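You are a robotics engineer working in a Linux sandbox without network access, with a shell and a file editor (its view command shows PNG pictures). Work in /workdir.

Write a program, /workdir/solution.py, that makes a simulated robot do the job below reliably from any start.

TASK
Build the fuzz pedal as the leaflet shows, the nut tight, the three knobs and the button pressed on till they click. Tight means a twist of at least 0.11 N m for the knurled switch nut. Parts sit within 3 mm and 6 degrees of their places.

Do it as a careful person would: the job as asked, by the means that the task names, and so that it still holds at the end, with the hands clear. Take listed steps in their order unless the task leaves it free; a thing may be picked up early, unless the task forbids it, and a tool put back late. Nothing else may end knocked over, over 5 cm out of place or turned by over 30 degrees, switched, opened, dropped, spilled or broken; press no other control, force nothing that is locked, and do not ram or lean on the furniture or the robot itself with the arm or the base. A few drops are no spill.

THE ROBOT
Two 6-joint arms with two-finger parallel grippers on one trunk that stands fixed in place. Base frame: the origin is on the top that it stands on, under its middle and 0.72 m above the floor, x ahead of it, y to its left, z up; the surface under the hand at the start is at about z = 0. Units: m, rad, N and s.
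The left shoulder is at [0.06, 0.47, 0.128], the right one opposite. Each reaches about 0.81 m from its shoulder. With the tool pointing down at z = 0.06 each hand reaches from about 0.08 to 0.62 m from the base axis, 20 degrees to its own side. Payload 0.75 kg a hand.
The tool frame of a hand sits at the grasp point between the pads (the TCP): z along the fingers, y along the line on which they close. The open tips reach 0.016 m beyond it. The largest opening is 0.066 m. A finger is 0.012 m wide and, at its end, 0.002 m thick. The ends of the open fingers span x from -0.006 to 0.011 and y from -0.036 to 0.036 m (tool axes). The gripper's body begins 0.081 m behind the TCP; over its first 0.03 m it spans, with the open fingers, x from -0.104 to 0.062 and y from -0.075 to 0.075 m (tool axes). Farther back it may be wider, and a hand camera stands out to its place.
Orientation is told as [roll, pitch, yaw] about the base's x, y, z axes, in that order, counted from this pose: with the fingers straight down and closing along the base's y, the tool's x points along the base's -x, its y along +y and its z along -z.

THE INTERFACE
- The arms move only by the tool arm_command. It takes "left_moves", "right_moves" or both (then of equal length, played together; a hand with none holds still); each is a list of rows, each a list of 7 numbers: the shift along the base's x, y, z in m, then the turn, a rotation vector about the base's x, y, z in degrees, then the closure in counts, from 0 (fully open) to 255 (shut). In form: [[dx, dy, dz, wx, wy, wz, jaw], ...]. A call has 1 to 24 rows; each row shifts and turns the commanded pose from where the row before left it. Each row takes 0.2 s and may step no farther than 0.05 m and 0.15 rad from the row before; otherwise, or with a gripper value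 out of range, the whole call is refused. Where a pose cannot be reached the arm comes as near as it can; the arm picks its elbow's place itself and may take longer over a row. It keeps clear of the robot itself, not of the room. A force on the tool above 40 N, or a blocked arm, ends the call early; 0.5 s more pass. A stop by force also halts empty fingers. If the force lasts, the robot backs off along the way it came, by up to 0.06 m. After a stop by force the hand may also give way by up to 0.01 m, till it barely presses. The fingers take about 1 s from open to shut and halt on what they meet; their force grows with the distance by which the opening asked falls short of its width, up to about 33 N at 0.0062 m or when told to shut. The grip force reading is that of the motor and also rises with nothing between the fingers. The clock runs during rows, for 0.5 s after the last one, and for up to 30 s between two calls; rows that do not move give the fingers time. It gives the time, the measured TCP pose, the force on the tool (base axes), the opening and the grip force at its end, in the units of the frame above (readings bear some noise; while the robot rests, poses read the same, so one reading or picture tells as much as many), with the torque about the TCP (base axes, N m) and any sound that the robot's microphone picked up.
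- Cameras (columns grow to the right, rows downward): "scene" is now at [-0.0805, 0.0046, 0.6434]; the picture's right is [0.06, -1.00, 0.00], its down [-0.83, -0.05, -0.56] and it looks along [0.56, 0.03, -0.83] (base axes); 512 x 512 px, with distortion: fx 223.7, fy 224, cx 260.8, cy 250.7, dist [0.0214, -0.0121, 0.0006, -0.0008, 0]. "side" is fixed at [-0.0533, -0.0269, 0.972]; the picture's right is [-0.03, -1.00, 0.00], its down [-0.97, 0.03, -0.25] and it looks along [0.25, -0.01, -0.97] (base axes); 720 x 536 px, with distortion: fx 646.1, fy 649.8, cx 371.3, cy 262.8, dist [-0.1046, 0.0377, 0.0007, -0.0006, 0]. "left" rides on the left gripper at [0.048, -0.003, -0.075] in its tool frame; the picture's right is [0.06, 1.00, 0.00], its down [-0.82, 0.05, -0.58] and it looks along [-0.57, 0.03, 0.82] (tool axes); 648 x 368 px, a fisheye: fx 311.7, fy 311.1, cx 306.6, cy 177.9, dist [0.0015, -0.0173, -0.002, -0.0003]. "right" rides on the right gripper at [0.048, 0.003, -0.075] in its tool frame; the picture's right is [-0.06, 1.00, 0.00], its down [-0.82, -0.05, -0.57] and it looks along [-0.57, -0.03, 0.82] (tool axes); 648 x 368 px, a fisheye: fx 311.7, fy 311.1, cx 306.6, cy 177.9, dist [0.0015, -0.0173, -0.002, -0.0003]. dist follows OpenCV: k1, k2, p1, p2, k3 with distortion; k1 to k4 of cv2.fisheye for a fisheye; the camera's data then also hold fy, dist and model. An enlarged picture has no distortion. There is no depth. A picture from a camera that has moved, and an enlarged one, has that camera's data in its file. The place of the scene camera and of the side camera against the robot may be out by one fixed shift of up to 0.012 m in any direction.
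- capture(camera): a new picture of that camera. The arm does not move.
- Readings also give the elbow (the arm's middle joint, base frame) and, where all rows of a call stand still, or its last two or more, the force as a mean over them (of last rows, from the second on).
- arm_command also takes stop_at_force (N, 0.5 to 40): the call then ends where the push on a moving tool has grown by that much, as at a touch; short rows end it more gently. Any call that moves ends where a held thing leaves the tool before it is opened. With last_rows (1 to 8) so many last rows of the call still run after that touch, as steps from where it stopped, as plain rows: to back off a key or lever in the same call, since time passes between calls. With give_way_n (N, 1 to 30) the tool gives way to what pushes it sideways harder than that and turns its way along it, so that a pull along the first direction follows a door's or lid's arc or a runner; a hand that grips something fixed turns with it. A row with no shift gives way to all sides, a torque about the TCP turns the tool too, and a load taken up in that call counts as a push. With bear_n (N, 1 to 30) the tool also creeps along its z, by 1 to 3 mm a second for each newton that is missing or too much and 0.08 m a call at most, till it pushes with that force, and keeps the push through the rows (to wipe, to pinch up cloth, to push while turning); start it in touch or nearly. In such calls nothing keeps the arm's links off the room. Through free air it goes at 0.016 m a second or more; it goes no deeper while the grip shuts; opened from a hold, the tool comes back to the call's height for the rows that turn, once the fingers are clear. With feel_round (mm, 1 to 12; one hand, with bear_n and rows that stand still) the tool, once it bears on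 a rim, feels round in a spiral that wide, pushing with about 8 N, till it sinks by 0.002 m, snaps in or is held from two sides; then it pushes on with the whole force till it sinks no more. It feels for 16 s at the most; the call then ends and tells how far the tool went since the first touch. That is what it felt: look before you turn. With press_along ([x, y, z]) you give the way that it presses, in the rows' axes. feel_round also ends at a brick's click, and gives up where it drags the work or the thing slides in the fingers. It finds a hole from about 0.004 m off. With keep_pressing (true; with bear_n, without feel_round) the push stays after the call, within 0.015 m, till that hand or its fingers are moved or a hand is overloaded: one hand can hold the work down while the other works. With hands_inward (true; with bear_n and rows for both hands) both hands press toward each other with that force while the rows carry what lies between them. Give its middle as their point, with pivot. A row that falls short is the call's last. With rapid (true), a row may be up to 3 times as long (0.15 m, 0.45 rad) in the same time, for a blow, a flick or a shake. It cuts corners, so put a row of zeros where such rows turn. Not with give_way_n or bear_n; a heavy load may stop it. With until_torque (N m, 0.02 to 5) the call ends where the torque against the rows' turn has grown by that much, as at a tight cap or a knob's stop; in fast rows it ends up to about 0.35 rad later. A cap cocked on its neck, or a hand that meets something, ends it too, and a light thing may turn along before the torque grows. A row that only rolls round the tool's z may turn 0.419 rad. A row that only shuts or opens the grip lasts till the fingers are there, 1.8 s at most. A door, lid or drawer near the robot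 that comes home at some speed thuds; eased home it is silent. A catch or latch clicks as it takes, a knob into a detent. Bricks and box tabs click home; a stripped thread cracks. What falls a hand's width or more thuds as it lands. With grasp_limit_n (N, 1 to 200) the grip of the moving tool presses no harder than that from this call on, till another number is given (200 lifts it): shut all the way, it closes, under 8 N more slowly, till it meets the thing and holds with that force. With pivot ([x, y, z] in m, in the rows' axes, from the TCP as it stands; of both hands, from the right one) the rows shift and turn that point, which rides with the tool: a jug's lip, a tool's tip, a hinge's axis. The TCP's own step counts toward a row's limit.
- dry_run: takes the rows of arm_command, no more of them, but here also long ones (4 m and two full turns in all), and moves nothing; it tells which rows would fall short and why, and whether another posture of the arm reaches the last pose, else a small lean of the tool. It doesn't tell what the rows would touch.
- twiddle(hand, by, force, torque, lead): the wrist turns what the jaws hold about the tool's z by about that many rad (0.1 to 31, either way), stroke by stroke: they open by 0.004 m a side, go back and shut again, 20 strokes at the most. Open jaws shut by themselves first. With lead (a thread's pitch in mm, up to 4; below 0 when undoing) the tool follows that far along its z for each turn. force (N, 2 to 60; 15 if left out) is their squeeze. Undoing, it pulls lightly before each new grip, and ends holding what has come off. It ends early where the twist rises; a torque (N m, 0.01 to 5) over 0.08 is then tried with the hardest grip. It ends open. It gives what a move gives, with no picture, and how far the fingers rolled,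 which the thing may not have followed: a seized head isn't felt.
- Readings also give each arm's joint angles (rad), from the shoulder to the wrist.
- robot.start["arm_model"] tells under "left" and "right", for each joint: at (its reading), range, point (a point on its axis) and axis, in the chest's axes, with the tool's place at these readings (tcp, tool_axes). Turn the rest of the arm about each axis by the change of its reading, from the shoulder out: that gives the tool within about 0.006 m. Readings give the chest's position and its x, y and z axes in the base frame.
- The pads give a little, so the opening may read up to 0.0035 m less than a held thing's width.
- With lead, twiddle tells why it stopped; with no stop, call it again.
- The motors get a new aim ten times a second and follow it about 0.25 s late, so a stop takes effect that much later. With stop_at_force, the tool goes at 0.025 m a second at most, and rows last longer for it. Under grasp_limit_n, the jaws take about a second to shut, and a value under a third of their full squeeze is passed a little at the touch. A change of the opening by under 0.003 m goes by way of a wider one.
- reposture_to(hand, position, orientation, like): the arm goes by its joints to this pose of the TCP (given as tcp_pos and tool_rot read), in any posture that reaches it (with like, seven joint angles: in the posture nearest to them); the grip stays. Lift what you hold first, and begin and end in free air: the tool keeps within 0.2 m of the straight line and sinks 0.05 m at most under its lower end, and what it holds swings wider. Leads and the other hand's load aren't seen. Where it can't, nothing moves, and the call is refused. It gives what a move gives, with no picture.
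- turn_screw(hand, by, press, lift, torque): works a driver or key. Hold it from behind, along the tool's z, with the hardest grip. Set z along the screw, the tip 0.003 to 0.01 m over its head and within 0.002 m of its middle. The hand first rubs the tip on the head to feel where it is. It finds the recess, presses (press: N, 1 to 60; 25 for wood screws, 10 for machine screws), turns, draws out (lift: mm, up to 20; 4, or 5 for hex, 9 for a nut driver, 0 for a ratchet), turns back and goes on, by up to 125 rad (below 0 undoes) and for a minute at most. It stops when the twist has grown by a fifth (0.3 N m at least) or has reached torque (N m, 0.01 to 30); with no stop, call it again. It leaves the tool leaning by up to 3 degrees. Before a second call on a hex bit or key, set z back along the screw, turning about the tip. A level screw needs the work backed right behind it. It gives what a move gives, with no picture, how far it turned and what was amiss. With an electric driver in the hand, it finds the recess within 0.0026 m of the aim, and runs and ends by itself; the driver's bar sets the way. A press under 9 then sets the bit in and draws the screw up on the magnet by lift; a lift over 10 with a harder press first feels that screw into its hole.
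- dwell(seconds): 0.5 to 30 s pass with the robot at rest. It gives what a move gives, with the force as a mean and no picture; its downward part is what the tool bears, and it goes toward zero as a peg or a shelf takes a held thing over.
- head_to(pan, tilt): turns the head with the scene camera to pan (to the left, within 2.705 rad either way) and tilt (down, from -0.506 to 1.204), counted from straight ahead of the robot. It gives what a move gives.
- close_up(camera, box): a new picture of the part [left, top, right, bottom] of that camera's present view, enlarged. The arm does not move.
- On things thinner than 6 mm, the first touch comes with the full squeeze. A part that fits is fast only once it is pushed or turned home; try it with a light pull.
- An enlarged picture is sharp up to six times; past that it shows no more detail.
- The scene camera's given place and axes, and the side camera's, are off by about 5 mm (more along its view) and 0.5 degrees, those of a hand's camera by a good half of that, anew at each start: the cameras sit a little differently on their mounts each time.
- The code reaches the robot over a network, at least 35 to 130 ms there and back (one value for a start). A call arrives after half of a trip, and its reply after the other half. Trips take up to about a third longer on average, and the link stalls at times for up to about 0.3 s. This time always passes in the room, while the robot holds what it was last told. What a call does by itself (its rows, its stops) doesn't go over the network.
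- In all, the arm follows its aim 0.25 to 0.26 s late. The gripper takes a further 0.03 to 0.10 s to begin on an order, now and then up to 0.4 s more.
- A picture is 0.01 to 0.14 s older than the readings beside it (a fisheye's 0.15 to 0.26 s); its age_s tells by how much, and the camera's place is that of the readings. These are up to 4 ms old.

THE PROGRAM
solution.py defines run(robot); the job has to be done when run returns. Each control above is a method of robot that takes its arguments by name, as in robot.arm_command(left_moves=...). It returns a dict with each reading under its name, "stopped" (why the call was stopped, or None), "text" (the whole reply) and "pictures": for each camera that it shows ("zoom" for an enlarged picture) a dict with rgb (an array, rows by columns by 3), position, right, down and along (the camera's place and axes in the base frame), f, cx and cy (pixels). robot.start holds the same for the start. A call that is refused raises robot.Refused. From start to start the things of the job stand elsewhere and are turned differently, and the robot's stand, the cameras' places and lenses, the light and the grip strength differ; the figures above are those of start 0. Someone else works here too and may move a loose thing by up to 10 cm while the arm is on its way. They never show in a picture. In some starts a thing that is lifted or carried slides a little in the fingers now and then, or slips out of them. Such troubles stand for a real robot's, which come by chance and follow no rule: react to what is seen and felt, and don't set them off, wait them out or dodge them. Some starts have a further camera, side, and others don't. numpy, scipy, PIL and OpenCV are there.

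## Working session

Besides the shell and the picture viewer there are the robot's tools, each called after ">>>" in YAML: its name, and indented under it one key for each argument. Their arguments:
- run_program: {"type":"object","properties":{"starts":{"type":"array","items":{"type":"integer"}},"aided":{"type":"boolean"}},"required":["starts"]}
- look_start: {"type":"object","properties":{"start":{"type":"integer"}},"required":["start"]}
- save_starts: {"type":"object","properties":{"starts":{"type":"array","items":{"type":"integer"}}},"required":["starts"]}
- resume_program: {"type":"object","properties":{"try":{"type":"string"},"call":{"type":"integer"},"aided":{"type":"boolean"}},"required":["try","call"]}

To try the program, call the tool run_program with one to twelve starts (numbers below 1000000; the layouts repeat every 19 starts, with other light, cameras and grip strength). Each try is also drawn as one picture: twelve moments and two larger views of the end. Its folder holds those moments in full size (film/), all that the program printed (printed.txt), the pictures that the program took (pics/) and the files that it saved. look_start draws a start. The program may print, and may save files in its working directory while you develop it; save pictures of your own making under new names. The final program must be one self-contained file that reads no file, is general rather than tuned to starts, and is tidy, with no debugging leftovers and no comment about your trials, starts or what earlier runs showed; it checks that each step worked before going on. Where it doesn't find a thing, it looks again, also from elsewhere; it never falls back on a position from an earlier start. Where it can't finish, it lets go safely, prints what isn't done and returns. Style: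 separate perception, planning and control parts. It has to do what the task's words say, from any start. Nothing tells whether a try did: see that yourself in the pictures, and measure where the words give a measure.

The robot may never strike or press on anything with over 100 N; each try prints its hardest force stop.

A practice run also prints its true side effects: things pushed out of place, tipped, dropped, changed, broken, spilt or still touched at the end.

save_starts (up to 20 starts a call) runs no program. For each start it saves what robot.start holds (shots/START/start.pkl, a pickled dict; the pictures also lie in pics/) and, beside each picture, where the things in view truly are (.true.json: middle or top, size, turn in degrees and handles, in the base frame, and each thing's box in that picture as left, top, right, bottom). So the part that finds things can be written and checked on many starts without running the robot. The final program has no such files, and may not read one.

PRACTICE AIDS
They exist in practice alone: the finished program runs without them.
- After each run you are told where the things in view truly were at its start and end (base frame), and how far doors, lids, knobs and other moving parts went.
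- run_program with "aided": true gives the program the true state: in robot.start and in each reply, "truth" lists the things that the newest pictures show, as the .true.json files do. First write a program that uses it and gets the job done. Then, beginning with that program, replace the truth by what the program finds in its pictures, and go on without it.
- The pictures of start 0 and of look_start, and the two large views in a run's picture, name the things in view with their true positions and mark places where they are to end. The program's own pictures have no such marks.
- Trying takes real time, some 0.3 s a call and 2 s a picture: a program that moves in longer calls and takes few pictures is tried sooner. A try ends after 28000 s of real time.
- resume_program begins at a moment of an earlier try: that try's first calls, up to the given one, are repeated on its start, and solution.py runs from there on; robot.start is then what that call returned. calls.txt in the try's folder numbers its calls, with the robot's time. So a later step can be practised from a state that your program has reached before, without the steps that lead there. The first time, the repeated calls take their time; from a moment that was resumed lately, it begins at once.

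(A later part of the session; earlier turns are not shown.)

>>> run_program:
  starts: [57,58,59,61,62,64,66,68]
  aided: true

```text
start 57: the program ran to its end; ended at 537 s after 363 calls; force stops 0; side effects: none; picture: runs/049_start57/film.png
truly, at the start (base frame, m): pedal base middle [0.178, -0.026, 0.029], turned 70.0 degrees; block battery middle [0.26, 0.122, 0.014], turned -4.0 degrees; circuit board middle [0.121, 0.114, 0.022], turned 174.0 degrees; pedal shell middle [0.087, 0.259, 0.02], turned -113.0 degrees; nylon washer middle [0.16, -0.12, 0.017], turned -90.0 degrees; knurled switch nut middle [0.361, -0.065, 0.004], turned 97.0 degrees; footswitch button middle [0.076, 0.042, 0.006], turned 155.0 degrees; blue pedal knob middle [0.132, -0.16, 0.016], turned 103.0 degrees; red pedal knob middle [0.102, -0.262, 0.008], turned -121.0 degrees; cream pedal knob middle [0.358, 0.025, 0.008], turned -82.0 degrees; boom microphone middle [0.38, -0.17, 0.287], turned 90.0 degrees; pedal leaflet middle [0.504, -0.02, 0.133], turned -90.0 degrees; case board middle [0.205, 0.23, 0.008], turned -90.0 degrees; knob board middle [0.19, -0.175, 0.008], turned -90.0 degrees; pickup leaflet middle [0.504, 0.405, 0.133], turned -90.0 degrees
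truly, at the end (base frame, m): pedal base middle [0.197, -0.001, 0.029], turned 62.0 degrees; block battery middle [0.207, -0.004, 0.014], turned 62.0 degrees; circuit board middle [0.121, 0.114, 0.022], turned 174.0 degrees; pedal shell middle [0.087, 0.259, 0.02], turned -113.0 degrees; nylon washer middle [0.16, -0.12, 0.017], turned -90.0 degrees; knurled switch nut middle [0.361, -0.065, 0.004], turned 97.0 degrees; footswitch button middle [0.076, 0.042, 0.006], turned 155.0 degrees; blue pedal knob middle [0.132, -0.16, 0.016], turned 103.0 degrees; red pedal knob middle [0.102, -0.262, 0.008], turned -121.0 degrees; cream pedal knob middle [0.358, 0.025, 0.008], turned -82.0 degrees; case board middle [0.205, 0.23, 0.008], turned -90.0 degrees; boom microphone middle [0.38, -0.17, 0.287], turned 90.0 degrees; knob board middle [0.19, -0.175, 0.008], turned -90.0 degrees; pedal leaflet middle [0.504, -0.02, 0.133], turned -90.0 degrees
{'battery': [2], 'board': [4], 'shell': [4]}
[70] set battery goal 90 believed 90 true 90
[70] the battery was TUMBLED
[110] set battery goal 20 believed 177 true 180
[139] set battery goal 90 believed 89 true 90
[172] set battery goal 20 believed 0 true 0
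[257] the circuit board cannot be taken as it seems to lie
[271] the circuit board cannot be taken as it seems to lie
[285] the circuit board cannot be taken as it seems to lie
[342] set base goal 0 believed 1 true 0
[349] the circuit board cannot be taken as it seems to lie
[363] the circuit board cannot be taken as it seems to lie
dev abort
calls 363 t 536 real 843

start 58: the program ran to its end; ended at 706 s after 450 calls; force stops 0; side effects: none; picture: runs/049_start58/film.png
truly, at the start (base frame, m): pedal base middle [0.199, 0.118, 0.029], turned 95.0 degrees; block battery middle [0.315, 0.347, 0.017], turned 115.0 degrees; circuit board middle [0.316, 0.164, 0.023], turned 64.0 degrees; pedal shell middle [0.42, 0.204, 0.018], turned 162.0 degrees; nylon washer middle [0.26, -0.07, 0.017], turned -90.0 degrees; knurled switch nut middle [0.256, -0.178, 0.012], turned -106.0 degrees; footswitch button middle [0.161, 0.029, 0.006], turned -105.0 degrees; blue pedal knob middle [0.301, -0.133, 0.016], turned 93.0 degrees; red pedal knob middle [0.42, 0.026, 0.008], turned -52.0 degrees; cream pedal knob middle [0.365, -0.217, 0.008], turned -128.0 degrees; boom microphone middle [0.48, -0.12, 0.287], turned 90.0 degrees; knob board middle [0.29, -0.125, 0.008], turned -90.0 degrees; case board middle [0.302, 0.277, 0.008], turned -96.0 degrees; pedal leaflet middle [0.604, 0.03, 0.133], turned -90.0 degrees; pickup leaflet middle [0.604, 0.455, 0.133], turned -90.0 degrees
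truly, at the end (base frame, m): pedal base middle [0.257, 0.013, 0.029], turned 87.0 degrees; block battery middle [0.266, 0.014, 0.014], turned 87.0 degrees; circuit board middle [0.227, 0.015, 0.028], turned 87.0 degrees; pedal shell middle [0.257, 0.014, 0.019], turned 87.0 degrees; nylon washer middle [0.26, -0.07, 0.017], turned -90.0 degrees; knurled switch nut middle [0.256, -0.178, 0.012], turned -106.0 degrees; footswitch button middle [0.161, 0.029, 0.006], turned -105.0 degrees; blue pedal knob middle [0.301, -0.133, 0.016], turned 93.0 degrees; red pedal knob middle [0.42, 0.026, 0.008], turned -52.0 degrees; cream pedal knob middle [0.365, -0.217, 0.008], turned -128.0 degrees; knob board middle [0.29, -0.125, 0.008], turned -90.0 degrees; case board middle [0.302, 0.277, 0.008], turned -96.0 degrees; pedal leaflet middle [0.604, 0.03, 0.133], turned -90.0 degrees; boom microphone middle [0.48, -0.12, 0.287], turned 90.0 degrees
{'battery': [2, 1], 'board': [4, 2], 'shell': []}
[61] set base goal 0 believed 0 true 0
[93] set battery goal 90 believed 90 true 90
[121] set battery goal 123 believed 179 true 180
[121] the battery was TUMBLED
[202] set board goal 90 believed 90 true 90
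[232] set board goal 126 believed 126 true 126
[232] the circuit board was TUMBLED
[259] set board goal 90 believed 151 true 126
[259] the left hand was stopped in row 16 (left hand): the held thing left the tool
[260] the circuit board has left the fingers
[300] set board goal 90 believed 90 true 90
[328] set board goal 20 believed 1 true 0
[373] the circuit board does not sit right; taking it up again
dev abort
calls 450 t 705 real 1092

start 59: the program ran to its end; ended at 275 s after 172 calls; force stops 0; side effects: none; picture: runs/049_start59/film.png
truly, at the start (base frame, m): pedal base middle [0.136, -0.02, 0.029], turned -128.0 degrees; block battery middle [0.248, 0.39, 0.009], turned -175.0 degrees; circuit board middle [0.315, 0.193, 0.021], turned 90.0 degrees; pedal shell middle [0.178, 0.084, 0.014], turned 86.0 degrees; nylon washer middle [0.16, -0.12, 0.017], turned -90.0 degrees; knurled switch nut middle [0.322, 0.084, 0.004], turned -161.0 degrees; footswitch button middle [0.264, -0.07, 0.006], turned -157.0 degrees; blue pedal knob middle [0.253, -0.235, 0.016], turned 148.0 degrees; red pedal knob middle [0.233, 0.012, 0.008], turned 76.0 degrees; cream pedal knob middle [0.145, -0.29, 0.008], turned 95.0 degrees; boom microphone middle [0.38, -0.17, 0.287], turned 90.0 degrees; pedal leaflet middle [0.504, -0.02, 0.133], turned -90.0 degrees; case board middle [0.205, 0.23, 0.008], turned -90.0 degrees; knob board middle [0.19, -0.175, 0.008], turned -90.0 degrees; pickup leaflet middle [0.504, 0.405, 0.133], turned -90.0 degrees
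truly, at the end (base frame, m): pedal base middle [0.176, -0.013, 0.029], turned 1.0 degrees; block battery middle [0.248, 0.39, 0.009], turned -175.0 degrees; circuit board middle [0.315, 0.193, 0.021], turned 90.0 degrees; pedal shell middle [0.178, 0.084, 0.014], turned 86.0 degrees; nylon washer middle [0.16, -0.12, 0.017], turned -90.0 degrees; knurled switch nut middle [0.322, 0.084, 0.004], turned -161.0 degrees; footswitch button middle [0.264, -0.07, 0.006], turned -157.0 degrees; blue pedal knob middle [0.253, -0.235, 0.016], turned 148.0 degrees; red pedal knob middle [0.233, 0.012, 0.008], turned 76.0 degrees; cream pedal knob middle [0.145, -0.29, 0.008], turned 95.0 degrees; case board middle [0.205, 0.23, 0.008], turned -90.0 degrees; pickup leaflet middle [0.504, 0.405, 0.133], turned -90.0 degrees; boom microphone middle [0.38, -0.17, 0.287], turned 90.0 degrees; knob board middle [0.19, -0.175, 0.008], turned -90.0 degrees
{'battery': [3], 'board': [1], 'shell': []}
[68] set base goal 0 believed 1 true 0
[79] the left hand was out of reach
[94] the left hand was out of reach
[109] the left hand was out of reach
[141] the battery cannot be taken as it seems to lie
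[157] the left hand was out of reach
[172] the left hand was out of reach
dev abort
calls 172 t 275 real 438

start 61: the program ran to its end; ended at 203 s after 147 calls; force stops 0; side effects: none; picture: runs/049_start61/film.png
truly, at the start (base frame, m): pedal base middle [0.218, 0.029, 0.029], turned -70.0 degrees; block battery middle [0.22, 0.138, 0.014], turned 16.0 degrees; circuit board middle [0.379, 0.333, 0.025], turned -140.0 degrees; pedal shell middle [0.422, 0.018, 0.014], turned -148.0 degrees; nylon washer middle [0.26, -0.12, 0.017], turned -90.0 degrees; knurled switch nut middle [0.229, -0.182, 0.012], turned 142.0 degrees; footswitch button middle [0.232, -0.308, 0.006], turned -144.0 degrees; blue pedal knob middle [0.207, -0.058, 0.008], turned -53.0 degrees; red pedal knob middle [0.48, -0.282, 0.008], turned -13.0 degrees; cream pedal knob middle [0.418, -0.236, 0.008], turned 72.0 degrees; boom microphone middle [0.48, -0.17, 0.287], turned 90.0 degrees; knob board middle [0.29, -0.175, 0.008], turned -90.0 degrees; case board middle [0.323, 0.234, 0.008], turned -92.0 degrees; pedal leaflet middle [0.604, -0.02, 0.133], turned -90.0 degrees; pickup leaflet middle [0.604, 0.405, 0.133], turned -90.0 degrees
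truly, at the end (base frame, m): pedal base middle [0.215, 0.014, 0.029], turned -120.0 degrees; block battery middle [0.22, 0.138, 0.014], turned 16.0 degrees; circuit board middle [0.379, 0.333, 0.025], turned -140.0 degrees; pedal shell middle [0.422, 0.018, 0.014], turned -148.0 degrees; nylon washer middle [0.26, -0.12, 0.017], turned -90.0 degrees; knurled switch nut middle [0.229, -0.182, 0.012], turned 142.0 degrees; footswitch button middle [0.232, -0.308, 0.006], turned -144.0 degrees; blue pedal knob middle [0.207, -0.058, 0.008], turned -53.0 degrees; red pedal knob middle [0.48, -0.282, 0.008], turned -13.0 degrees; cream pedal knob middle [0.418, -0.236, 0.008], turned 72.0 degrees; case board middle [0.323, 0.234, 0.008], turned -92.0 degrees; knob board middle [0.29, -0.175, 0.008], turned -90.0 degrees; boom microphone middle [0.48, -0.17, 0.287], turned 90.0 degrees; pedal leaflet middle [0.604, -0.02, 0.133], turned -90.0 degrees
{'battery': [3], 'board': [1], 'shell': [5, 1]}
[64] set base goal 0 believed 0 true 0
[73] the battery cannot be taken as it seems to lie
[87] the battery cannot be taken as it seems to lie
[101] the battery cannot be taken as it seems to lie
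[133] the battery cannot be taken as it seems to lie
[147] the battery cannot be taken as it seems to lie
dev abort
calls 147 t 203 real 347

start 62: the program ran to its end; ended at 198 s after 144 calls; force stops 0; side effects: none; picture: runs/049_start62/film.png
truly, at the start (base frame, m): pedal base middle [0.158, 0.067, 0.029], turned 103.0 degrees; block battery middle [0.158, 0.26, 0.015], turned -31.0 degrees; circuit board middle [0.306, 0.436, 0.017], turned 84.0 degrees; pedal shell middle [0.355, 0.174, 0.014], turned -51.0 degrees; nylon washer middle [0.21, -0.07, 0.017], turned -90.0 degrees; knurled switch nut middle [0.237, -0.308, 0.004], turned 110.0 degrees; footswitch button middle [0.38, -0.112, 0.006], turned 159.0 degrees; blue pedal knob middle [0.281, -0.253, 0.008], turned 70.0 degrees; red pedal knob middle [0.154, -0.118, 0.008], turned 124.0 degrees; cream pedal knob middle [0.249, -0.045, 0.016], turned -81.0 degrees; boom microphone middle [0.43, -0.12, 0.287], turned 90.0 degrees; knob board middle [0.24, -0.125, 0.008], turned -90.0 degrees; pedal leaflet middle [0.554, 0.03, 0.133], turned -90.0 degrees; case board middle [0.252, 0.302, 0.008], turned -85.0 degrees; pickup leaflet middle [0.554, 0.455, 0.133], turned -90.0 degrees
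truly, at the end (base frame, m): pedal base middle [0.179, 0.014, 0.029], turned 90.0 degrees; block battery middle [0.158, 0.26, 0.015], turned -31.0 degrees; circuit board middle [0.306, 0.436, 0.017], turned 84.0 degrees; pedal shell middle [0.355, 0.174, 0.014], turned -51.0 degrees; nylon washer middle [0.21, -0.07, 0.017], turned -90.0 degrees; knurled switch nut middle [0.237, -0.308, 0.004], turned 110.0 degrees; footswitch button middle [0.38, -0.112, 0.006], turned 159.0 degrees; blue pedal knob middle [0.281, -0.253, 0.008], turned 70.0 degrees; red pedal knob middle [0.154, -0.118, 0.008], turned 124.0 degrees; cream pedal knob middle [0.249, -0.045, 0.016], turned -81.0 degrees; case board middle [0.252, 0.302, 0.008], turned -85.0 degrees; boom microphone middle [0.43, -0.12, 0.287], turned 90.0 degrees; knob board middle [0.24, -0.125, 0.008], turned -90.0 degrees; pickup leaflet middle [0.554, 0.455, 0.133], turned -90.0 degrees; pedal leaflet middle [0.554, 0.03, 0.133], turned -90.0 degrees
{'battery': [6], 'board': [11], 'shell': [5, 1]}
[61] set base goal 0 believed 0 true 0
[70] the battery cannot be taken as it seems to lie
[84] the battery cannot be taken as it seems to lie
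[98] the battery cannot be taken as it seems to lie
[130] the battery cannot be taken as it seems to lie
[144] the battery cannot be taken as it seems to lie
dev abort
calls 144 t 198 real 342

start 64: the program ran to its end; ended at 364 s after 237 calls; force stops 0; side effects: none; picture: runs/049_start64/film.png
truly, at the start (base frame, m): pedal base middle [0.178, 0.052, 0.029], turned 90.0 degrees; block battery middle [0.088, 0.135, 0.009], turned -50.0 degrees; circuit board middle [0.408, 0.085, 0.017], turned -43.0 degrees; pedal shell middle [0.386, 0.374, 0.022], turned 46.0 degrees; nylon washer middle [0.26, -0.07, 0.017], turned -90.0 degrees; knurled switch nut middle [0.348, 0.004, 0.004], turned -123.0 degrees; footswitch button middle [0.363, -0.078, 0.011], turned 101.0 degrees; blue pedal knob middle [0.202, -0.136, 0.008], turned 125.0 degrees; red pedal knob middle [0.212, 0.119, 0.008], turned -166.0 degrees; cream pedal knob middle [0.297, -0.262, 0.008], turned 99.0 degrees; boom microphone middle [0.48, -0.12, 0.287], turned 90.0 degrees; knob board middle [0.29, -0.125, 0.008], turned -90.0 degrees; case board middle [0.345, 0.278, 0.008], turned -110.0 degrees; pedal leaflet middle [0.604, 0.03, 0.133], turned -90.0 degrees; pickup leaflet middle [0.604, 0.455, 0.133], turned -90.0 degrees
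truly, at the end (base frame, m): pedal base middle [0.178, 0.052, 0.029], turned 90.0 degrees; block battery middle [0.187, 0.053, 0.014], turned 90.0 degrees; circuit board middle [0.408, 0.085, 0.017], turned -43.0 degrees; pedal shell middle [0.386, 0.374, 0.022], turned 46.0 degrees; nylon washer middle [0.26, -0.07, 0.017], turned -90.0 degrees; knurled switch nut middle [0.348, 0.004, 0.004], turned -123.0 degrees; footswitch button middle [0.363, -0.078, 0.011], turned 101.0 degrees; blue pedal knob middle [0.202, -0.136, 0.008], turned 125.0 degrees; red pedal knob middle [0.212, 0.119, 0.008], turned -166.0 degrees; cream pedal knob middle [0.297, -0.262, 0.008], turned 99.0 degrees; case board middle [0.345, 0.278, 0.008], turned -110.0 degrees; pedal leaflet middle [0.604, 0.03, 0.133], turned -90.0 degrees; knob board middle [0.29, -0.125, 0.008], turned -90.0 degrees; boom microphone middle [0.48, -0.12, 0.287], turned 90.0 degrees; pickup leaflet middle [0.604, 0.455, 0.133], turned -90.0 degrees
{'battery': [2, 1], 'board': [1], 'shell': []}
[67] set battery goal 90 believed 89 true 90
[70] the battery cannot be taken as it seems to lie
[109] set battery goal 180 believed 177 true 0
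[109] the battery was TUMBLED
[159] the circuit board cannot be taken as it seems to lie
[174] the circuit board cannot be taken as it seems to lie
[189] the circuit board cannot be taken as it seems to lie
[222] the circuit board cannot be taken as it seems to lie
[237] the circuit board cannot be taken as it seems to lie
dev abort
calls 237 t 364 real 589

start 66: the program ran to its end; ended at 214 s after 147 calls; force stops 0; side effects: none; picture: runs/049_start66/film.png
truly, at the start (base frame, m): pedal base middle [0.268, 0.052, 0.029], turned -17.0 degrees; block battery middle [0.299, 0.275, 0.017], turned 43.0 degrees; circuit board middle [0.427, 0.071, 0.017], turned -94.0 degrees; pedal shell middle [0.429, 0.225, 0.019], turned -34.0 degrees; nylon washer middle [0.26, -0.07, 0.017], turned -90.0 degrees; knurled switch nut middle [0.42, -0.097, 0.004], turned -111.0 degrees; footswitch button middle [0.406, -0.011, 0.006], turned 7.0 degrees; blue pedal knob middle [0.361, -0.257, 0.008], turned 50.0 degrees; red pedal knob middle [0.207, -0.053, 0.008], turned -19.0 degrees; cream pedal knob middle [0.231, -0.275, 0.008], turned -159.0 degrees; boom microphone middle [0.48, -0.12, 0.287], turned 90.0 degrees; knob board middle [0.29, -0.125, 0.008], turned -90.0 degrees; case board middle [0.325, 0.276, 0.008], turned -124.0 degrees; pedal leaflet middle [0.604, 0.03, 0.133], turned -90.0 degrees; pickup leaflet middle [0.604, 0.455, 0.133], turned -90.0 degrees
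truly, at the end (base frame, m): pedal base middle [0.183, 0.028, 0.029], turned 91.0 degrees; block battery middle [0.299, 0.275, 0.017], turned 43.0 degrees; circuit board middle [0.427, 0.071, 0.017], turned -94.0 degrees; pedal shell middle [0.429, 0.225, 0.019], turned -34.0 degrees; nylon washer middle [0.26, -0.07, 0.017], turned -90.0 degrees; knurled switch nut middle [0.42, -0.097, 0.004], turned -111.0 degrees; footswitch button middle [0.406, -0.011, 0.006], turned 7.0 degrees; blue pedal knob middle [0.361, -0.257, 0.008], turned 50.0 degrees; red pedal knob middle [0.207, -0.053, 0.008], turned -19.0 degrees; cream pedal knob middle [0.231, -0.275, 0.008], turned -159.0 degrees; case board middle [0.325, 0.276, 0.008], turned -124.0 degrees; pickup leaflet middle [0.604, 0.455, 0.133], turned -90.0 degrees; knob board middle [0.29, -0.125, 0.008], turned -90.0 degrees; pedal leaflet middle [0.604, 0.03, 0.133], turned -90.0 degrees; boom microphone middle [0.48, -0.12, 0.287], turned 90.0 degrees
{'battery': [2, 1], 'board': [4, 9], 'shell': [4, 1]}
[64] set base goal 0 believed 0 true 0
[73] the battery cannot be taken as it seems to lie
[87] the battery cannot be taken as it seems to lie
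[101] the battery cannot be taken as it seems to lie
[133] the battery cannot be taken as it seems to lie
[147] the battery cannot be taken as it seems to lie
dev abort
calls 147 t 214 real 333

start 68: the program ran to its end; ended at 233 s after 143 calls; force stops 0; side effects: none; picture: runs/049_start68/film.png
truly, at the start (base frame, m): pedal base middle [0.383, -0.111, 0.029], turned -92.0 degrees; block battery middle [0.371, -0.009, 0.009], turned -164.0 degrees; circuit board middle [0.216, 0.059, 0.017], turned -46.0 degrees; pedal shell middle [0.263, 0.38, 0.02], turned -86.0 degrees; nylon washer middle [0.21, -0.12, 0.017], turned -90.0 degrees; knurled switch nut middle [0.191, -0.312, 0.004], turned 54.0 degrees; footswitch button middle [0.185, -0.269, 0.01], turned -3.0 degrees; blue pedal knob middle [0.114, 0.045, 0.008], turned -180.0 degrees; red pedal knob middle [0.386, -0.276, 0.008], turned 155.0 degrees; cream pedal knob middle [0.374, -0.203, 0.008], turned -161.0 degrees; boom microphone middle [0.43, -0.17, 0.287], turned 90.0 degrees; knob board middle [0.24, -0.175, 0.008], turned -90.0 degrees; pedal leaflet middle [0.554, -0.02, 0.133], turned -90.0 degrees; case board middle [0.251, 0.259, 0.008], turned -97.0 degrees
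truly, at the end (base frame, m): pedal base middle [0.244, -0.016, 0.029], turned -59.0 degrees; block battery middle [0.371, -0.009, 0.009], turned -164.0 degrees; circuit board middle [0.216, 0.059, 0.017], turned -46.0 degrees; pedal shell middle [0.263, 0.38, 0.02], turned -86.0 degrees; nylon washer middle [0.21, -0.12, 0.017], turned -90.0 degrees; knurled switch nut middle [0.191, -0.312, 0.004], turned 54.0 degrees; footswitch button middle [0.185, -0.269, 0.01], turned -3.0 degrees; blue pedal knob middle [0.114, 0.045, 0.008], turned -180.0 degrees; red pedal knob middle [0.386, -0.276, 0.008], turned 155.0 degrees; cream pedal knob middle [0.374, -0.203, 0.008], turned -161.0 degrees; pedal leaflet middle [0.554, -0.02, 0.133], turned -90.0 degrees; knob board middle [0.24, -0.175, 0.008], turned -90.0 degrees; boom microphone middle [0.43, -0.17, 0.287], turned 90.0 degrees; case board middle [0.251, 0.259, 0.008], turned -97.0 degrees; pickup leaflet middle [0.554, 0.405, 0.133], turned -90.0 degrees
{'battery': [2], 'board': [4], 'shell': [4]}
[62] set base goal 0 believed 0 true 0
[70] the battery cannot be taken as it seems to lie
[84] the battery cannot be taken as it seems to lie
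[98] the battery cannot be taken as it seems to lie
[129] the battery cannot be taken as it seems to lie
[143] the battery cannot be taken as it seems to lie
dev abort
calls 143 t 233 real 368
```

```bash
cd /workdir; grep -n "battery" runs/049_start58/log.txt | grep -v grasp | cut -c1-220 | sed -n 14,60p; echo; grep -n "battery" runs/049_start64/log.txt | cut -c1-200 | sed -n 10,45p
```

```text
102:[80] >> set_down battery
105:[83]    fit battery 0.92 139 chi 31 f997 innov [ 0.1 -3.1 -0.3 -1.7 -0.3  0. ] sd [0.5 0.5 0.6 1.5 1.5 1.5] 0.1s
119:[92] >> recognise battery
120:[93]    fit battery 0.76 122 chi 1282 f913 innov [  0.1  -0.2  -0.1   0.1  -0.1 179.6] sd [2.2 2.1 2.1 5.  5.  5. ] 0.2s
121:[93]    fit battery 0.91 146 chi 0 f913 innov [ 0.2 -0.2 -0.1 -0.1 -0.3 -0.2] sd [2.2 2.1 2.1 5.  5.  5. ] 0.2s
123:[93] == set battery goal 90 believed 90 true 90
124:[93] == step battery t=137
125:[93] >> pick battery
128:[95]    fit battery 0.91 96 chi 13 f1262 innov [-2.6 -4.8  0.2 -1.6  0.3 -0.6] sd [2.2 2.  1.9 0.5 0.6 1. ] 0.1s
132:[98]    fit battery 0.96 106 chi 2 f1130 innov [0.5 1.5 1.2 0.1 0.2 0.3] sd [1.6 1.1 1.2 0.5 0.4 0.4] 0.2s
135:[101]    fit battery 0.91 100 chi 1 f864 innov [-0.3  1.   0.2 -0.7  0.4  0.2] sd [1.3 1.  1.1 1.6 1.5 1.5] 0.1s
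139:[104] == step battery t=159
140:[104] >> deliver battery
141:[105]    fit battery 0.43 39 chi 35 f853 innov [-2.5  4.9  4.6  1.9  7.2  1.5] sd [1.3 1.2 1.3 3.4 3.4 3.4] 0.1s
142:[106]    fit battery 0.54 50 chi 20 f696 innov [  2.2   1.   12.6 -10.7 -14.   -9.2] sd [3.2 3.2 3.2 8.6 8.6 8.5] 0.1s
143:[106]    set down battery tilt 123 up [-0.28  0.79 -0.55] at [169. -44.  26.]
144:[106] >> set_down battery
146:[108]    fit battery 0.25 22 chi 2 f1026 innov [-0.1 -0.6  0.6 -0.1 -0.4 -1.1] sd [0.6 0.7 0.8 2.1 1.7 1.5] 0.1s
147:[109]    fit battery 0.43 41 chi 9 f825 innov [ -0.8   2.3   2.5 -19.    8.5   9. ] sd [3.  3.  3.1 8.1 8.  8. ] 0.1s
148:[109] >> find_among battery
163:[119] >> recognise battery
164:[120]    fit battery 0.27 29 chi 1199 f1109 innov [ -1.5   5.9   9.6   7.7 -27.6 176. ] sd [2.2 2.4 2.4 5.2 5.1 5. ] 0.2s
165:[120]    fit battery 0.27 29 chi 35 f1109 innov [-1.5  5.9  9.6 17.8  5.  -1.7] sd [2.2 2.4 2.4 5.2 5.1 5. ] 0.2s
166:[121]    any way battery 0.96 tilt 179 4.1s
168:[121] == set battery goal 123 believed 179 true 180
169:[121] !! trouble Trouble('the battery was TUMBLED')
170:[121] PRINT the battery was TUMBLED
176:[133]    survey base [0 4 0] battery [-4  2  0] board [ 2  5 -7] shell [ 2  6 -4] washer [-3  3  0] nut [-4  4  0] red [-3  4  0] cream [-3  4  0] blue [-4  4  0] button [-3  4 -1] 5.3s
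177:[133] == step battery t=191
178:[133] >> pick battery
182:[135] >> recognise battery
183:[136]    fit battery 0.73 117 chi 1933 f967 innov [ -0.2   3.8  -0.9  -1.4   0.8 178.3] sd [5.6 5.8 4.2 8.  8.  4. ] 0.2s
184:[136]    fit battery 0.69 111 chi 1 f967 innov [-0.2  3.8 -1.1  0.1 -0.9 -1.6] sd [5.6 5.8 4.2 8.  8.  4. ] 0.2s
189:[139]    fit battery 0.69 109 chi 8 f1042 innov [ 0.9 -1.  -0.1 -1.6 -0.5  0.2] sd [1.9 1.9 1.4 0.5 0.8 0.4] 0.1s
193:[143]    fit battery 0.63 97 chi 0 f889 innov [ 0.   0.1 -0.1  0.3 -0.2  0.1] sd [1.3 1.3 1.2 1.5 1.6 1.5] 0.2s
197:[146] == step battery t=225
198:[146] >> deliver battery
199:[147]    fit battery 0.63 93 chi 1 f871 innov [ 0.8 -0.5 -0.  -1.3  0.4 -0.1] sd [1.3 1.3 1.3 3.4 3.4 3.4] 0.1s
200:[147] >> insert battery
203:[150]    fit battery 0.63 90 chi 2 f957 innov [-0.   0.3  0.2  2.2 -0.1  0.1] sd [0.5 0.5 0.6 1.5 1.5 1.5] 0.1s
209:[154]    fit battery 0.54 81 chi 2 f963 innov [ 0.  -0.3 -0.1 -1.8 -0.3  0.2] sd [0.5 0.5 0.6 1.5 1.5 1.5] 0.1s
212:[156]    lined up battery True [-0.3  0.1  7.9  0.1 -0.3 -0.1] true [-1.1 -0.  10.5  0.   0.  -1. ] tilt 179
216:[158]    fit battery 0.60 87 chi 4 f963 innov [-0.   0.4  0.1  3.1  0.3 -0.2] sd [0.5 0.5 0.6 1.5 1.5 1.5] 0.1s
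224:[163]    fit battery 0.64 91 chi 12 f963 innov [-0.  -0.6  0.2 -5.1  0.5 -0. ] sd [0.5 0.5 0.6 1.6 1.5 1.5] 0.1s
233:[170]    fit battery 0.57 63 chi 1 f966 innov [ 0.1  0.3  0.3  0.6 -0.7  0.4] sd [0.5 0.5 0.6 1.5 1.5 1.5] 0.1s
238:[175]    fit battery 0.59 74 chi 2 f1289 innov [-0.2  0.4 -0.9 -0.1  1.  -0.2] sd [0.7 0.7 0.8 1.5 1.5 1.5] 0.1s
239:[175] == seat battery clicked False [ 0.6  0.3 -0.6  0.   0.   0. ] true [-0.1  0.   1.5  0.   0.   0. ] tilt 180 True

48:[47]    fit battery 0.87 117 chi 14 f1082 innov [ 0.4 -0.   0.9  1.4 -0.1  0.2] sd [1.8 1.3 1.3 0.4 0.4 0.5] 0.1s
51:[50]    fit battery 0.78 102 chi 0 f878 innov [ 0.3 -0.2 -0.1 -0.1  0.   0.2] sd [1.4 1.1 1.1 1.5 1.5 1.5] 0.2s
55:[53] == step battery t=82
56:[53] >> deliver battery
57:[54]    fit battery 0.87 109 chi 0 f854 innov [ 0.1 -0.3  0.6  0.6  0.2 -0.3] sd [1.4 1.3 1.3 3.4 3.4 3.4] 0.1s
58:[54]    set down battery tilt 90 up [0. 1. 0.] at [340. 125.  13.]
59:[54] >> set_down battery
61:[56]    fit battery 0.87 109 chi 0 f944 innov [ 0.1  0.3 -0.   0.1 -0.1 -0. ] sd [0.5 0.6 0.5 1.5 1.5 1.5] 0.1s
77:[66] >> recognise battery
78:[67]    fit battery 0.75 105 chi 1273 f1040 innov [  -0.5   -2.6   -0.1    0.3   -5.1 -179.6] sd [2.5 2.5 2.3 5.  5.  5. ] 0.3s
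79:[67]    fit battery 0.83 117 chi 1 f1040 innov [-0.6 -2.2  0.1 -2.4 -0.  -0.1] sd [2.5 2.5 2.3 5.  5.  5. ] 0.2s
81:[67] == set battery goal 90 believed 89 true 90
82:[67] == step battery t=101
83:[67] >> pick battery
84:[67]    grasp battery None 0.2s
87:[70]    fit battery 0.90 109 chi 6 f1280 innov [-0.2 -1.5  2.6  0.6  0.3 -1. ] sd [2.6 1.7 2.6 0.6 0.6 1.1] 0.1s
88:[70]    grasp battery None 0.2s
89:[70] !! trouble Trouble('the battery cannot be taken as it seems to lie')
90:[70] PRINT the battery cannot be taken as it seems to lie
96:[82]    survey base [5 0 0] battery [ 9  4 -4] board [6 1 0] shell [10  5 -8] washer [ 6 -1  0] nut [6 0 0] red [4 0 0] cream [ 7 -4  0] blue [ 5 -2  0] button [10 -1 -6] 6.6s
97:[82] == step battery t=116
98:[82] >> pick battery
99:[82]    grasp battery None 0.1s
101:[83] >> recognise battery
102:[84]    fit battery 0.42 67 chi 1719 f890 innov [  0.5  -6.    3.2   0.3  -4.4 169.8] sd [5.7 6.4 4.2 8.  8.  4.1] 0.2s
103:[84]    fit battery 0.38 61 chi 7 f890 innov [ 0.6 -0.7  4.7 -5.9  3.3 -9.5] sd [5.7 6.4 4.2 8.  8.  4.1] 0.2s
104:[85]    any way battery 0.94 tilt 92 3.7s
106:[85]    grasp battery ('left', 'cost 13.2 open 62 z in part', array([-0.  , -0.71,  0.71]), 'cam side', array([ 0.7, -0.3])) 0.3s
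109:[88]    fit battery 0.83 86 chi 8 f1090 innov [-0.3  0.9 -1.4 -1.   0.2  0.1] sd [1.9 1.4 1.9 0.5 0.5 0.6] 0.1s
113:[92]    fit battery 0.84 84 chi 1 f878 innov [-0.  -0.8  0.3 -0.1 -0.1 -0.6] sd [1.3 1.2 1.  1.5 1.5 1.6] 0.3s
119:[97] == step battery t=150
120:[97] >> deliver battery
121:[98]    fit battery 0.87 87 chi 5 f850 innov [ 2.2  1.9 -0.2 -1.5  0.2 -0.2] sd [1.4 1.3 1.3 3.4 3.4 3.4] 0.3s
122:[98]    set down battery tilt 180 up [ 0.  0. -1.] at [293.  80.  17.]
123:[98] >> set_down battery
125:[100]    fit battery 0.78 78 chi 0 f914 innov [-0.   0.1  0.  -0.2 -0.  -0.8] sd [0.5 0.6 0.5 1.5 1.5 1.6] 0.1s
```

```bash
cd /workdir; cat tools/mont.py; ls runs/049_start58/ov | tr '\n' ' ' | cut -c1-1500
```

```text
import sys, cv2, numpy as np
def mont(files,out,cols=2,scale=1.0,label=True):
    ims=[cv2.imread(f) for f in files]
    ims=[cv2.resize(i,None,fx=scale,fy=scale,interpolation=cv2.INTER_AREA if scale<1 else cv2.INTER_CUBIC) for i in ims]
    h=max(i.shape[0] for i in ims); w=max(i.shape[1] for i in ims)
    rows=(len(ims)+cols-1)//cols
    M=np.zeros((rows*h,cols*w,3),np.uint8)
    for k,i in enumerate(ims):
        y,x=(k//cols)*h,(k%cols)*w
        M[y:y+i.shape[0],x:x+i.shape[1]]=i
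        if label: cv2.putText(M,'/'.join(files[k].split('/')[-1:]),(x+3,y+14),0,0.45,(0,255,255),1)
    cv2.imwrite(out,M)
if __name__=='__main__':
    mont(sys.argv[4:],sys.argv[1],int(sys.argv[2]),float(sys.argv[3]))
020map.jpg 022.jpg 023.jpg 026.jpg 027.jpg 036map.jpg 039.jpg 040.jpg 042.jpg 045.jpg 049.jpg 051.jpg 061.jpg 063.jpg 066.jpg 067.jpg 071.jpg 073.jpg 076.jpg 080.jpg 083.jpg 093.jpg 095.jpg 098.jpg 101.jpg 105.jpg 106.jpg 108.jpg 109.jpg 120.jpg 121w.jpg 133map.jpg 136.jpg 139.jpg 143.jpg 147.jpg 149.jpg 150.jpg 153.jpg 154.jpg 158.jpg 162.jpg 163.jpg 169.jpg 170.jpg 174.jpg 175.jpg 177.jpg 179.jpg 182.jpg 187.jpg 190.jpg 201.jpg 202w.jpg 205.jpg 206.jpg 207w.jpg 209.jpg 212.jpg 216.jpg 218.jpg 231.jpg 232w.jpg 244map.jpg 246.jpg 247w.jpg 250.jpg 254.jpg 258.jpg 272map.jpg 275.jpg 277.jpg 280.jpg 284.jpg 287.jpg 300.jpg 303.jpg 305.jpg 308.jpg 312.jpg 315.jpg 328.jpg 330.jpg 332.jpg 335.jpg 339.jpg 342.jpg 343.jpg 346.jpg 347.jpg 354.jpg 356.jpg 357.jpg 360.jpg 361.jpg 366.jpg 368.jpg 372.jpg 373.jpg 377.jpg 379.jpg 382.jpg 386.jpg 388.jpg 389.jpg 392.jpg 393.jpg 397.jpg 401.jpg 405.jpg 406.jpg 408.jpg 410.jpg 414.jpg 418.jpg 420.jpg 421.jpg 422.jpg 425.jpg 430.jpg 431.jpg 437.jpg 443.jpg 444.jpg 448.jpg 449.jpg 450.jpg 
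```

```bash
cd /workdir; a=runs/049_start58/ov; b=runs/049_start64/ov; python3 tools/mont.py v/m.png 3 0.7 $a/071.jpg $a/093.jpg $a/121w.jpg $a/136.jpg $b/085w.jpg $b/109*.jpg $a/247w.jpg $a/254.jpg $a/258.jpg; grep -n "" runs/049_start58/log.txt | grep -A45 "^[0-9]*:\[244\]" | cut -c1-200 | head -40
```

```text
343:[244]    survey base [2 4 0] battery [ 2  3 -2] board [ 0  3 -3] shell [ 2  5 -4] washer [-2  3  0] nut [-2  3  0] red [-2  3  0] cream [-1  3  0] blue [-2  3  0] button [-2  3 -1] 4.5s
344:[244] == step board t=379
345:[244] >> pick board
346:[244]    grasp board ('left', 'cost 5.5 open 30 z in part', array([ 0.  ,  0.17, -0.98]), 'cam side', array([-0.1,  1. ])) 0.1s
347:[245] t=389  l 16 [ -66.9 -325.5  -98.7]  p [209.6 103.5 102.2] F [-2.7, 8.6, -0.2] Tz 0.09 w 29.6 0.1  
348:[245] >> recognise board
349:[246]    fit board 0.23 64 chi 1656 f979 innov [  0.4  18.1   2.1   9.7 -18.9 164. ] sd [4.8 4.7 4.5 8.  8.  4. ] 0.3s
350:[246]    fit board 0.19 64 chi 21 f979 innov [ -2.1  -5.6  -5.   -9.   -9.9 -15.5] sd [4.8 4.7 4.5 8.  8.  4. ] 0.3s
351:[247]    any way board 0.87 tilt 126 13.9s
352:[247] << recognise True
353:[247]    grasp board ('left', 'cost 22.9 open 56 z in part', array([-0.  , -0.87,  0.5 ]), 'cam side', array([-0.2, -0.9])) 0.2s
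354:[248] t=408  l 16 [-9.7 21.6  1. ]  p [202.  121.2 101.5] F [1.4, -11.2, -1.2] Tz 0.24 w 55.7 0.2  
355:[249] t=412  l 18 [ -7.7  22.4 -52.1]  p [193.6 143.   56.6] F [-2.7, -1.6, 4.6] Tz 0.32 w 55.7 0.0  
356:[250]    fit board 0.83 155 chi 4 f992 innov [ 2.7  0.5 -1.4  0.4  0.3  0.5] sd [1.8 1.2 1.9 0.4 0.5 0.4] 0.1s
357:[251] t=414  l 5 [ 7.6 -4.4 -5.6]  p [199.8 142.3  47.5] F [-2.2, 8.0, 3.5] Tz 0.32 w 55.7 0.1  
358:[252] t=415  l 3 [-1.8 -1.8  3.4]  p [199.3 141.5  47.5] F [0.5, 3.0, -3.9] Tz -0.17 w 55.7 0.1  
359:[253] t=417  l 7 [ 20.4  -8.8 -20.7]  p [218.7 131.7  29.9] F [-1.3, 6.8, 4.0] Tz 0.05 w 55.7 0.1  
360:[254]    fit board 0.84 147 chi 1 f752 innov [ 0.9 -0.3 -0.2  0.2  0.1  0.3] sd [1.3 0.8 1.4 1.5 1.5 1.5] 0.2s
361:[255] t=418  l 3 [ 0.1 -0.9 -1.7]  p [218.8 130.7  29.3] F [-2.2, 9.7, 4.7] Tz -0.13 w 55.2 0.0  
362:[256] t=420  l 1 [0. 0. 0.]  p [218.5 129.7  29.2] F [-2.0, 3.6, 3.9] Tz 0.27 w 46.3 26.1  
363:[257] t=422  l 7 [-1.5 -2.8 48.2]  p [217.5 129.3  68.4] F [1.4, -1.8, -9.4] Tz -0.24 w 46.3 25.8  
364:[257] == step board t=422
365:[257] >> deliver board
366:[258]    fit board 0.84 138 chi 2 f756 innov [-0.6 -1.2 -1.   0.1  0.6  0.5] sd [1.3 1.2 1.3 3.4 3.4 3.4] 0.3s
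367:[258]    set down board tilt 90 up [ 0.    1.   -0.01] at [163. -45.  22.]
368:[258] >> set_down board
369:[259] t=427  l 18 [-29.7 -95.3   5.6]  p [194.1  53.2  75.4] F [1.9, -8.4, -1.3] Tz 0.02 w 0.1 14.6 stopped in row 16 (left hand): the held thing left the tool; the commanded pose is now the measu
370:[259] == set board goal 90 believed 151 true 126
371:[259] !! trouble Trouble('the left hand was stopped in row 16 (left hand): the held thing left the tool; the commanded pose is now the measured one')
372:[259] PRINT the left hand was stopped in row 16 (left hand): the held thing left the tool
373:[259] >> recover
374:[260] t=428  l 2 [-0.1 -4.3 12.9]  p [193.7  52.9  81.8] F [1.2, -4.0, -7.1] Tz 0.03 w 0.1 15.0  
375:[260] PRINT the circuit board has left the fingers
376:[261] t=428  l 1 [0. 0. 0.]  p [193.6  52.8  82.1] F [0.1, -1.5, -6.7] Tz 0.0 w 7.9 0.1  
377:[262] t=431  l 8 [-0.7 -0.7 53.8]  p [193.8  50.1 134.6] F [0.9, -1.9, -8.9] Tz -0.2 w 7.9 0.1  
378:[263] t=434  l 16 [ 36.8 189.8  28.9]  p [230.6 234.9 174.7] F [4.2, -8.5, 0.6] Tz -0.14 w 7.9 0.0  
379:[264] t=439  l 18 [ 47.1 190.5  27.1]  p [274.9 427.4 202.1] F [-6.5, 0.1, -6.0] Tz 0.01 w 7.9 0.0  
380:[272]    survey base [2 4 0] battery [ 2  3 -2] board [-2  3 -1] shell [ 2  6 -4] washer [-2  3  0] nut [-3  4  0] red [-2  3  0] cream [-2  3  0] blue [-2  4  0] button [-2  3 -1] 36.7s
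381:[272] == step board t=439
382:[272] >> pick board
```

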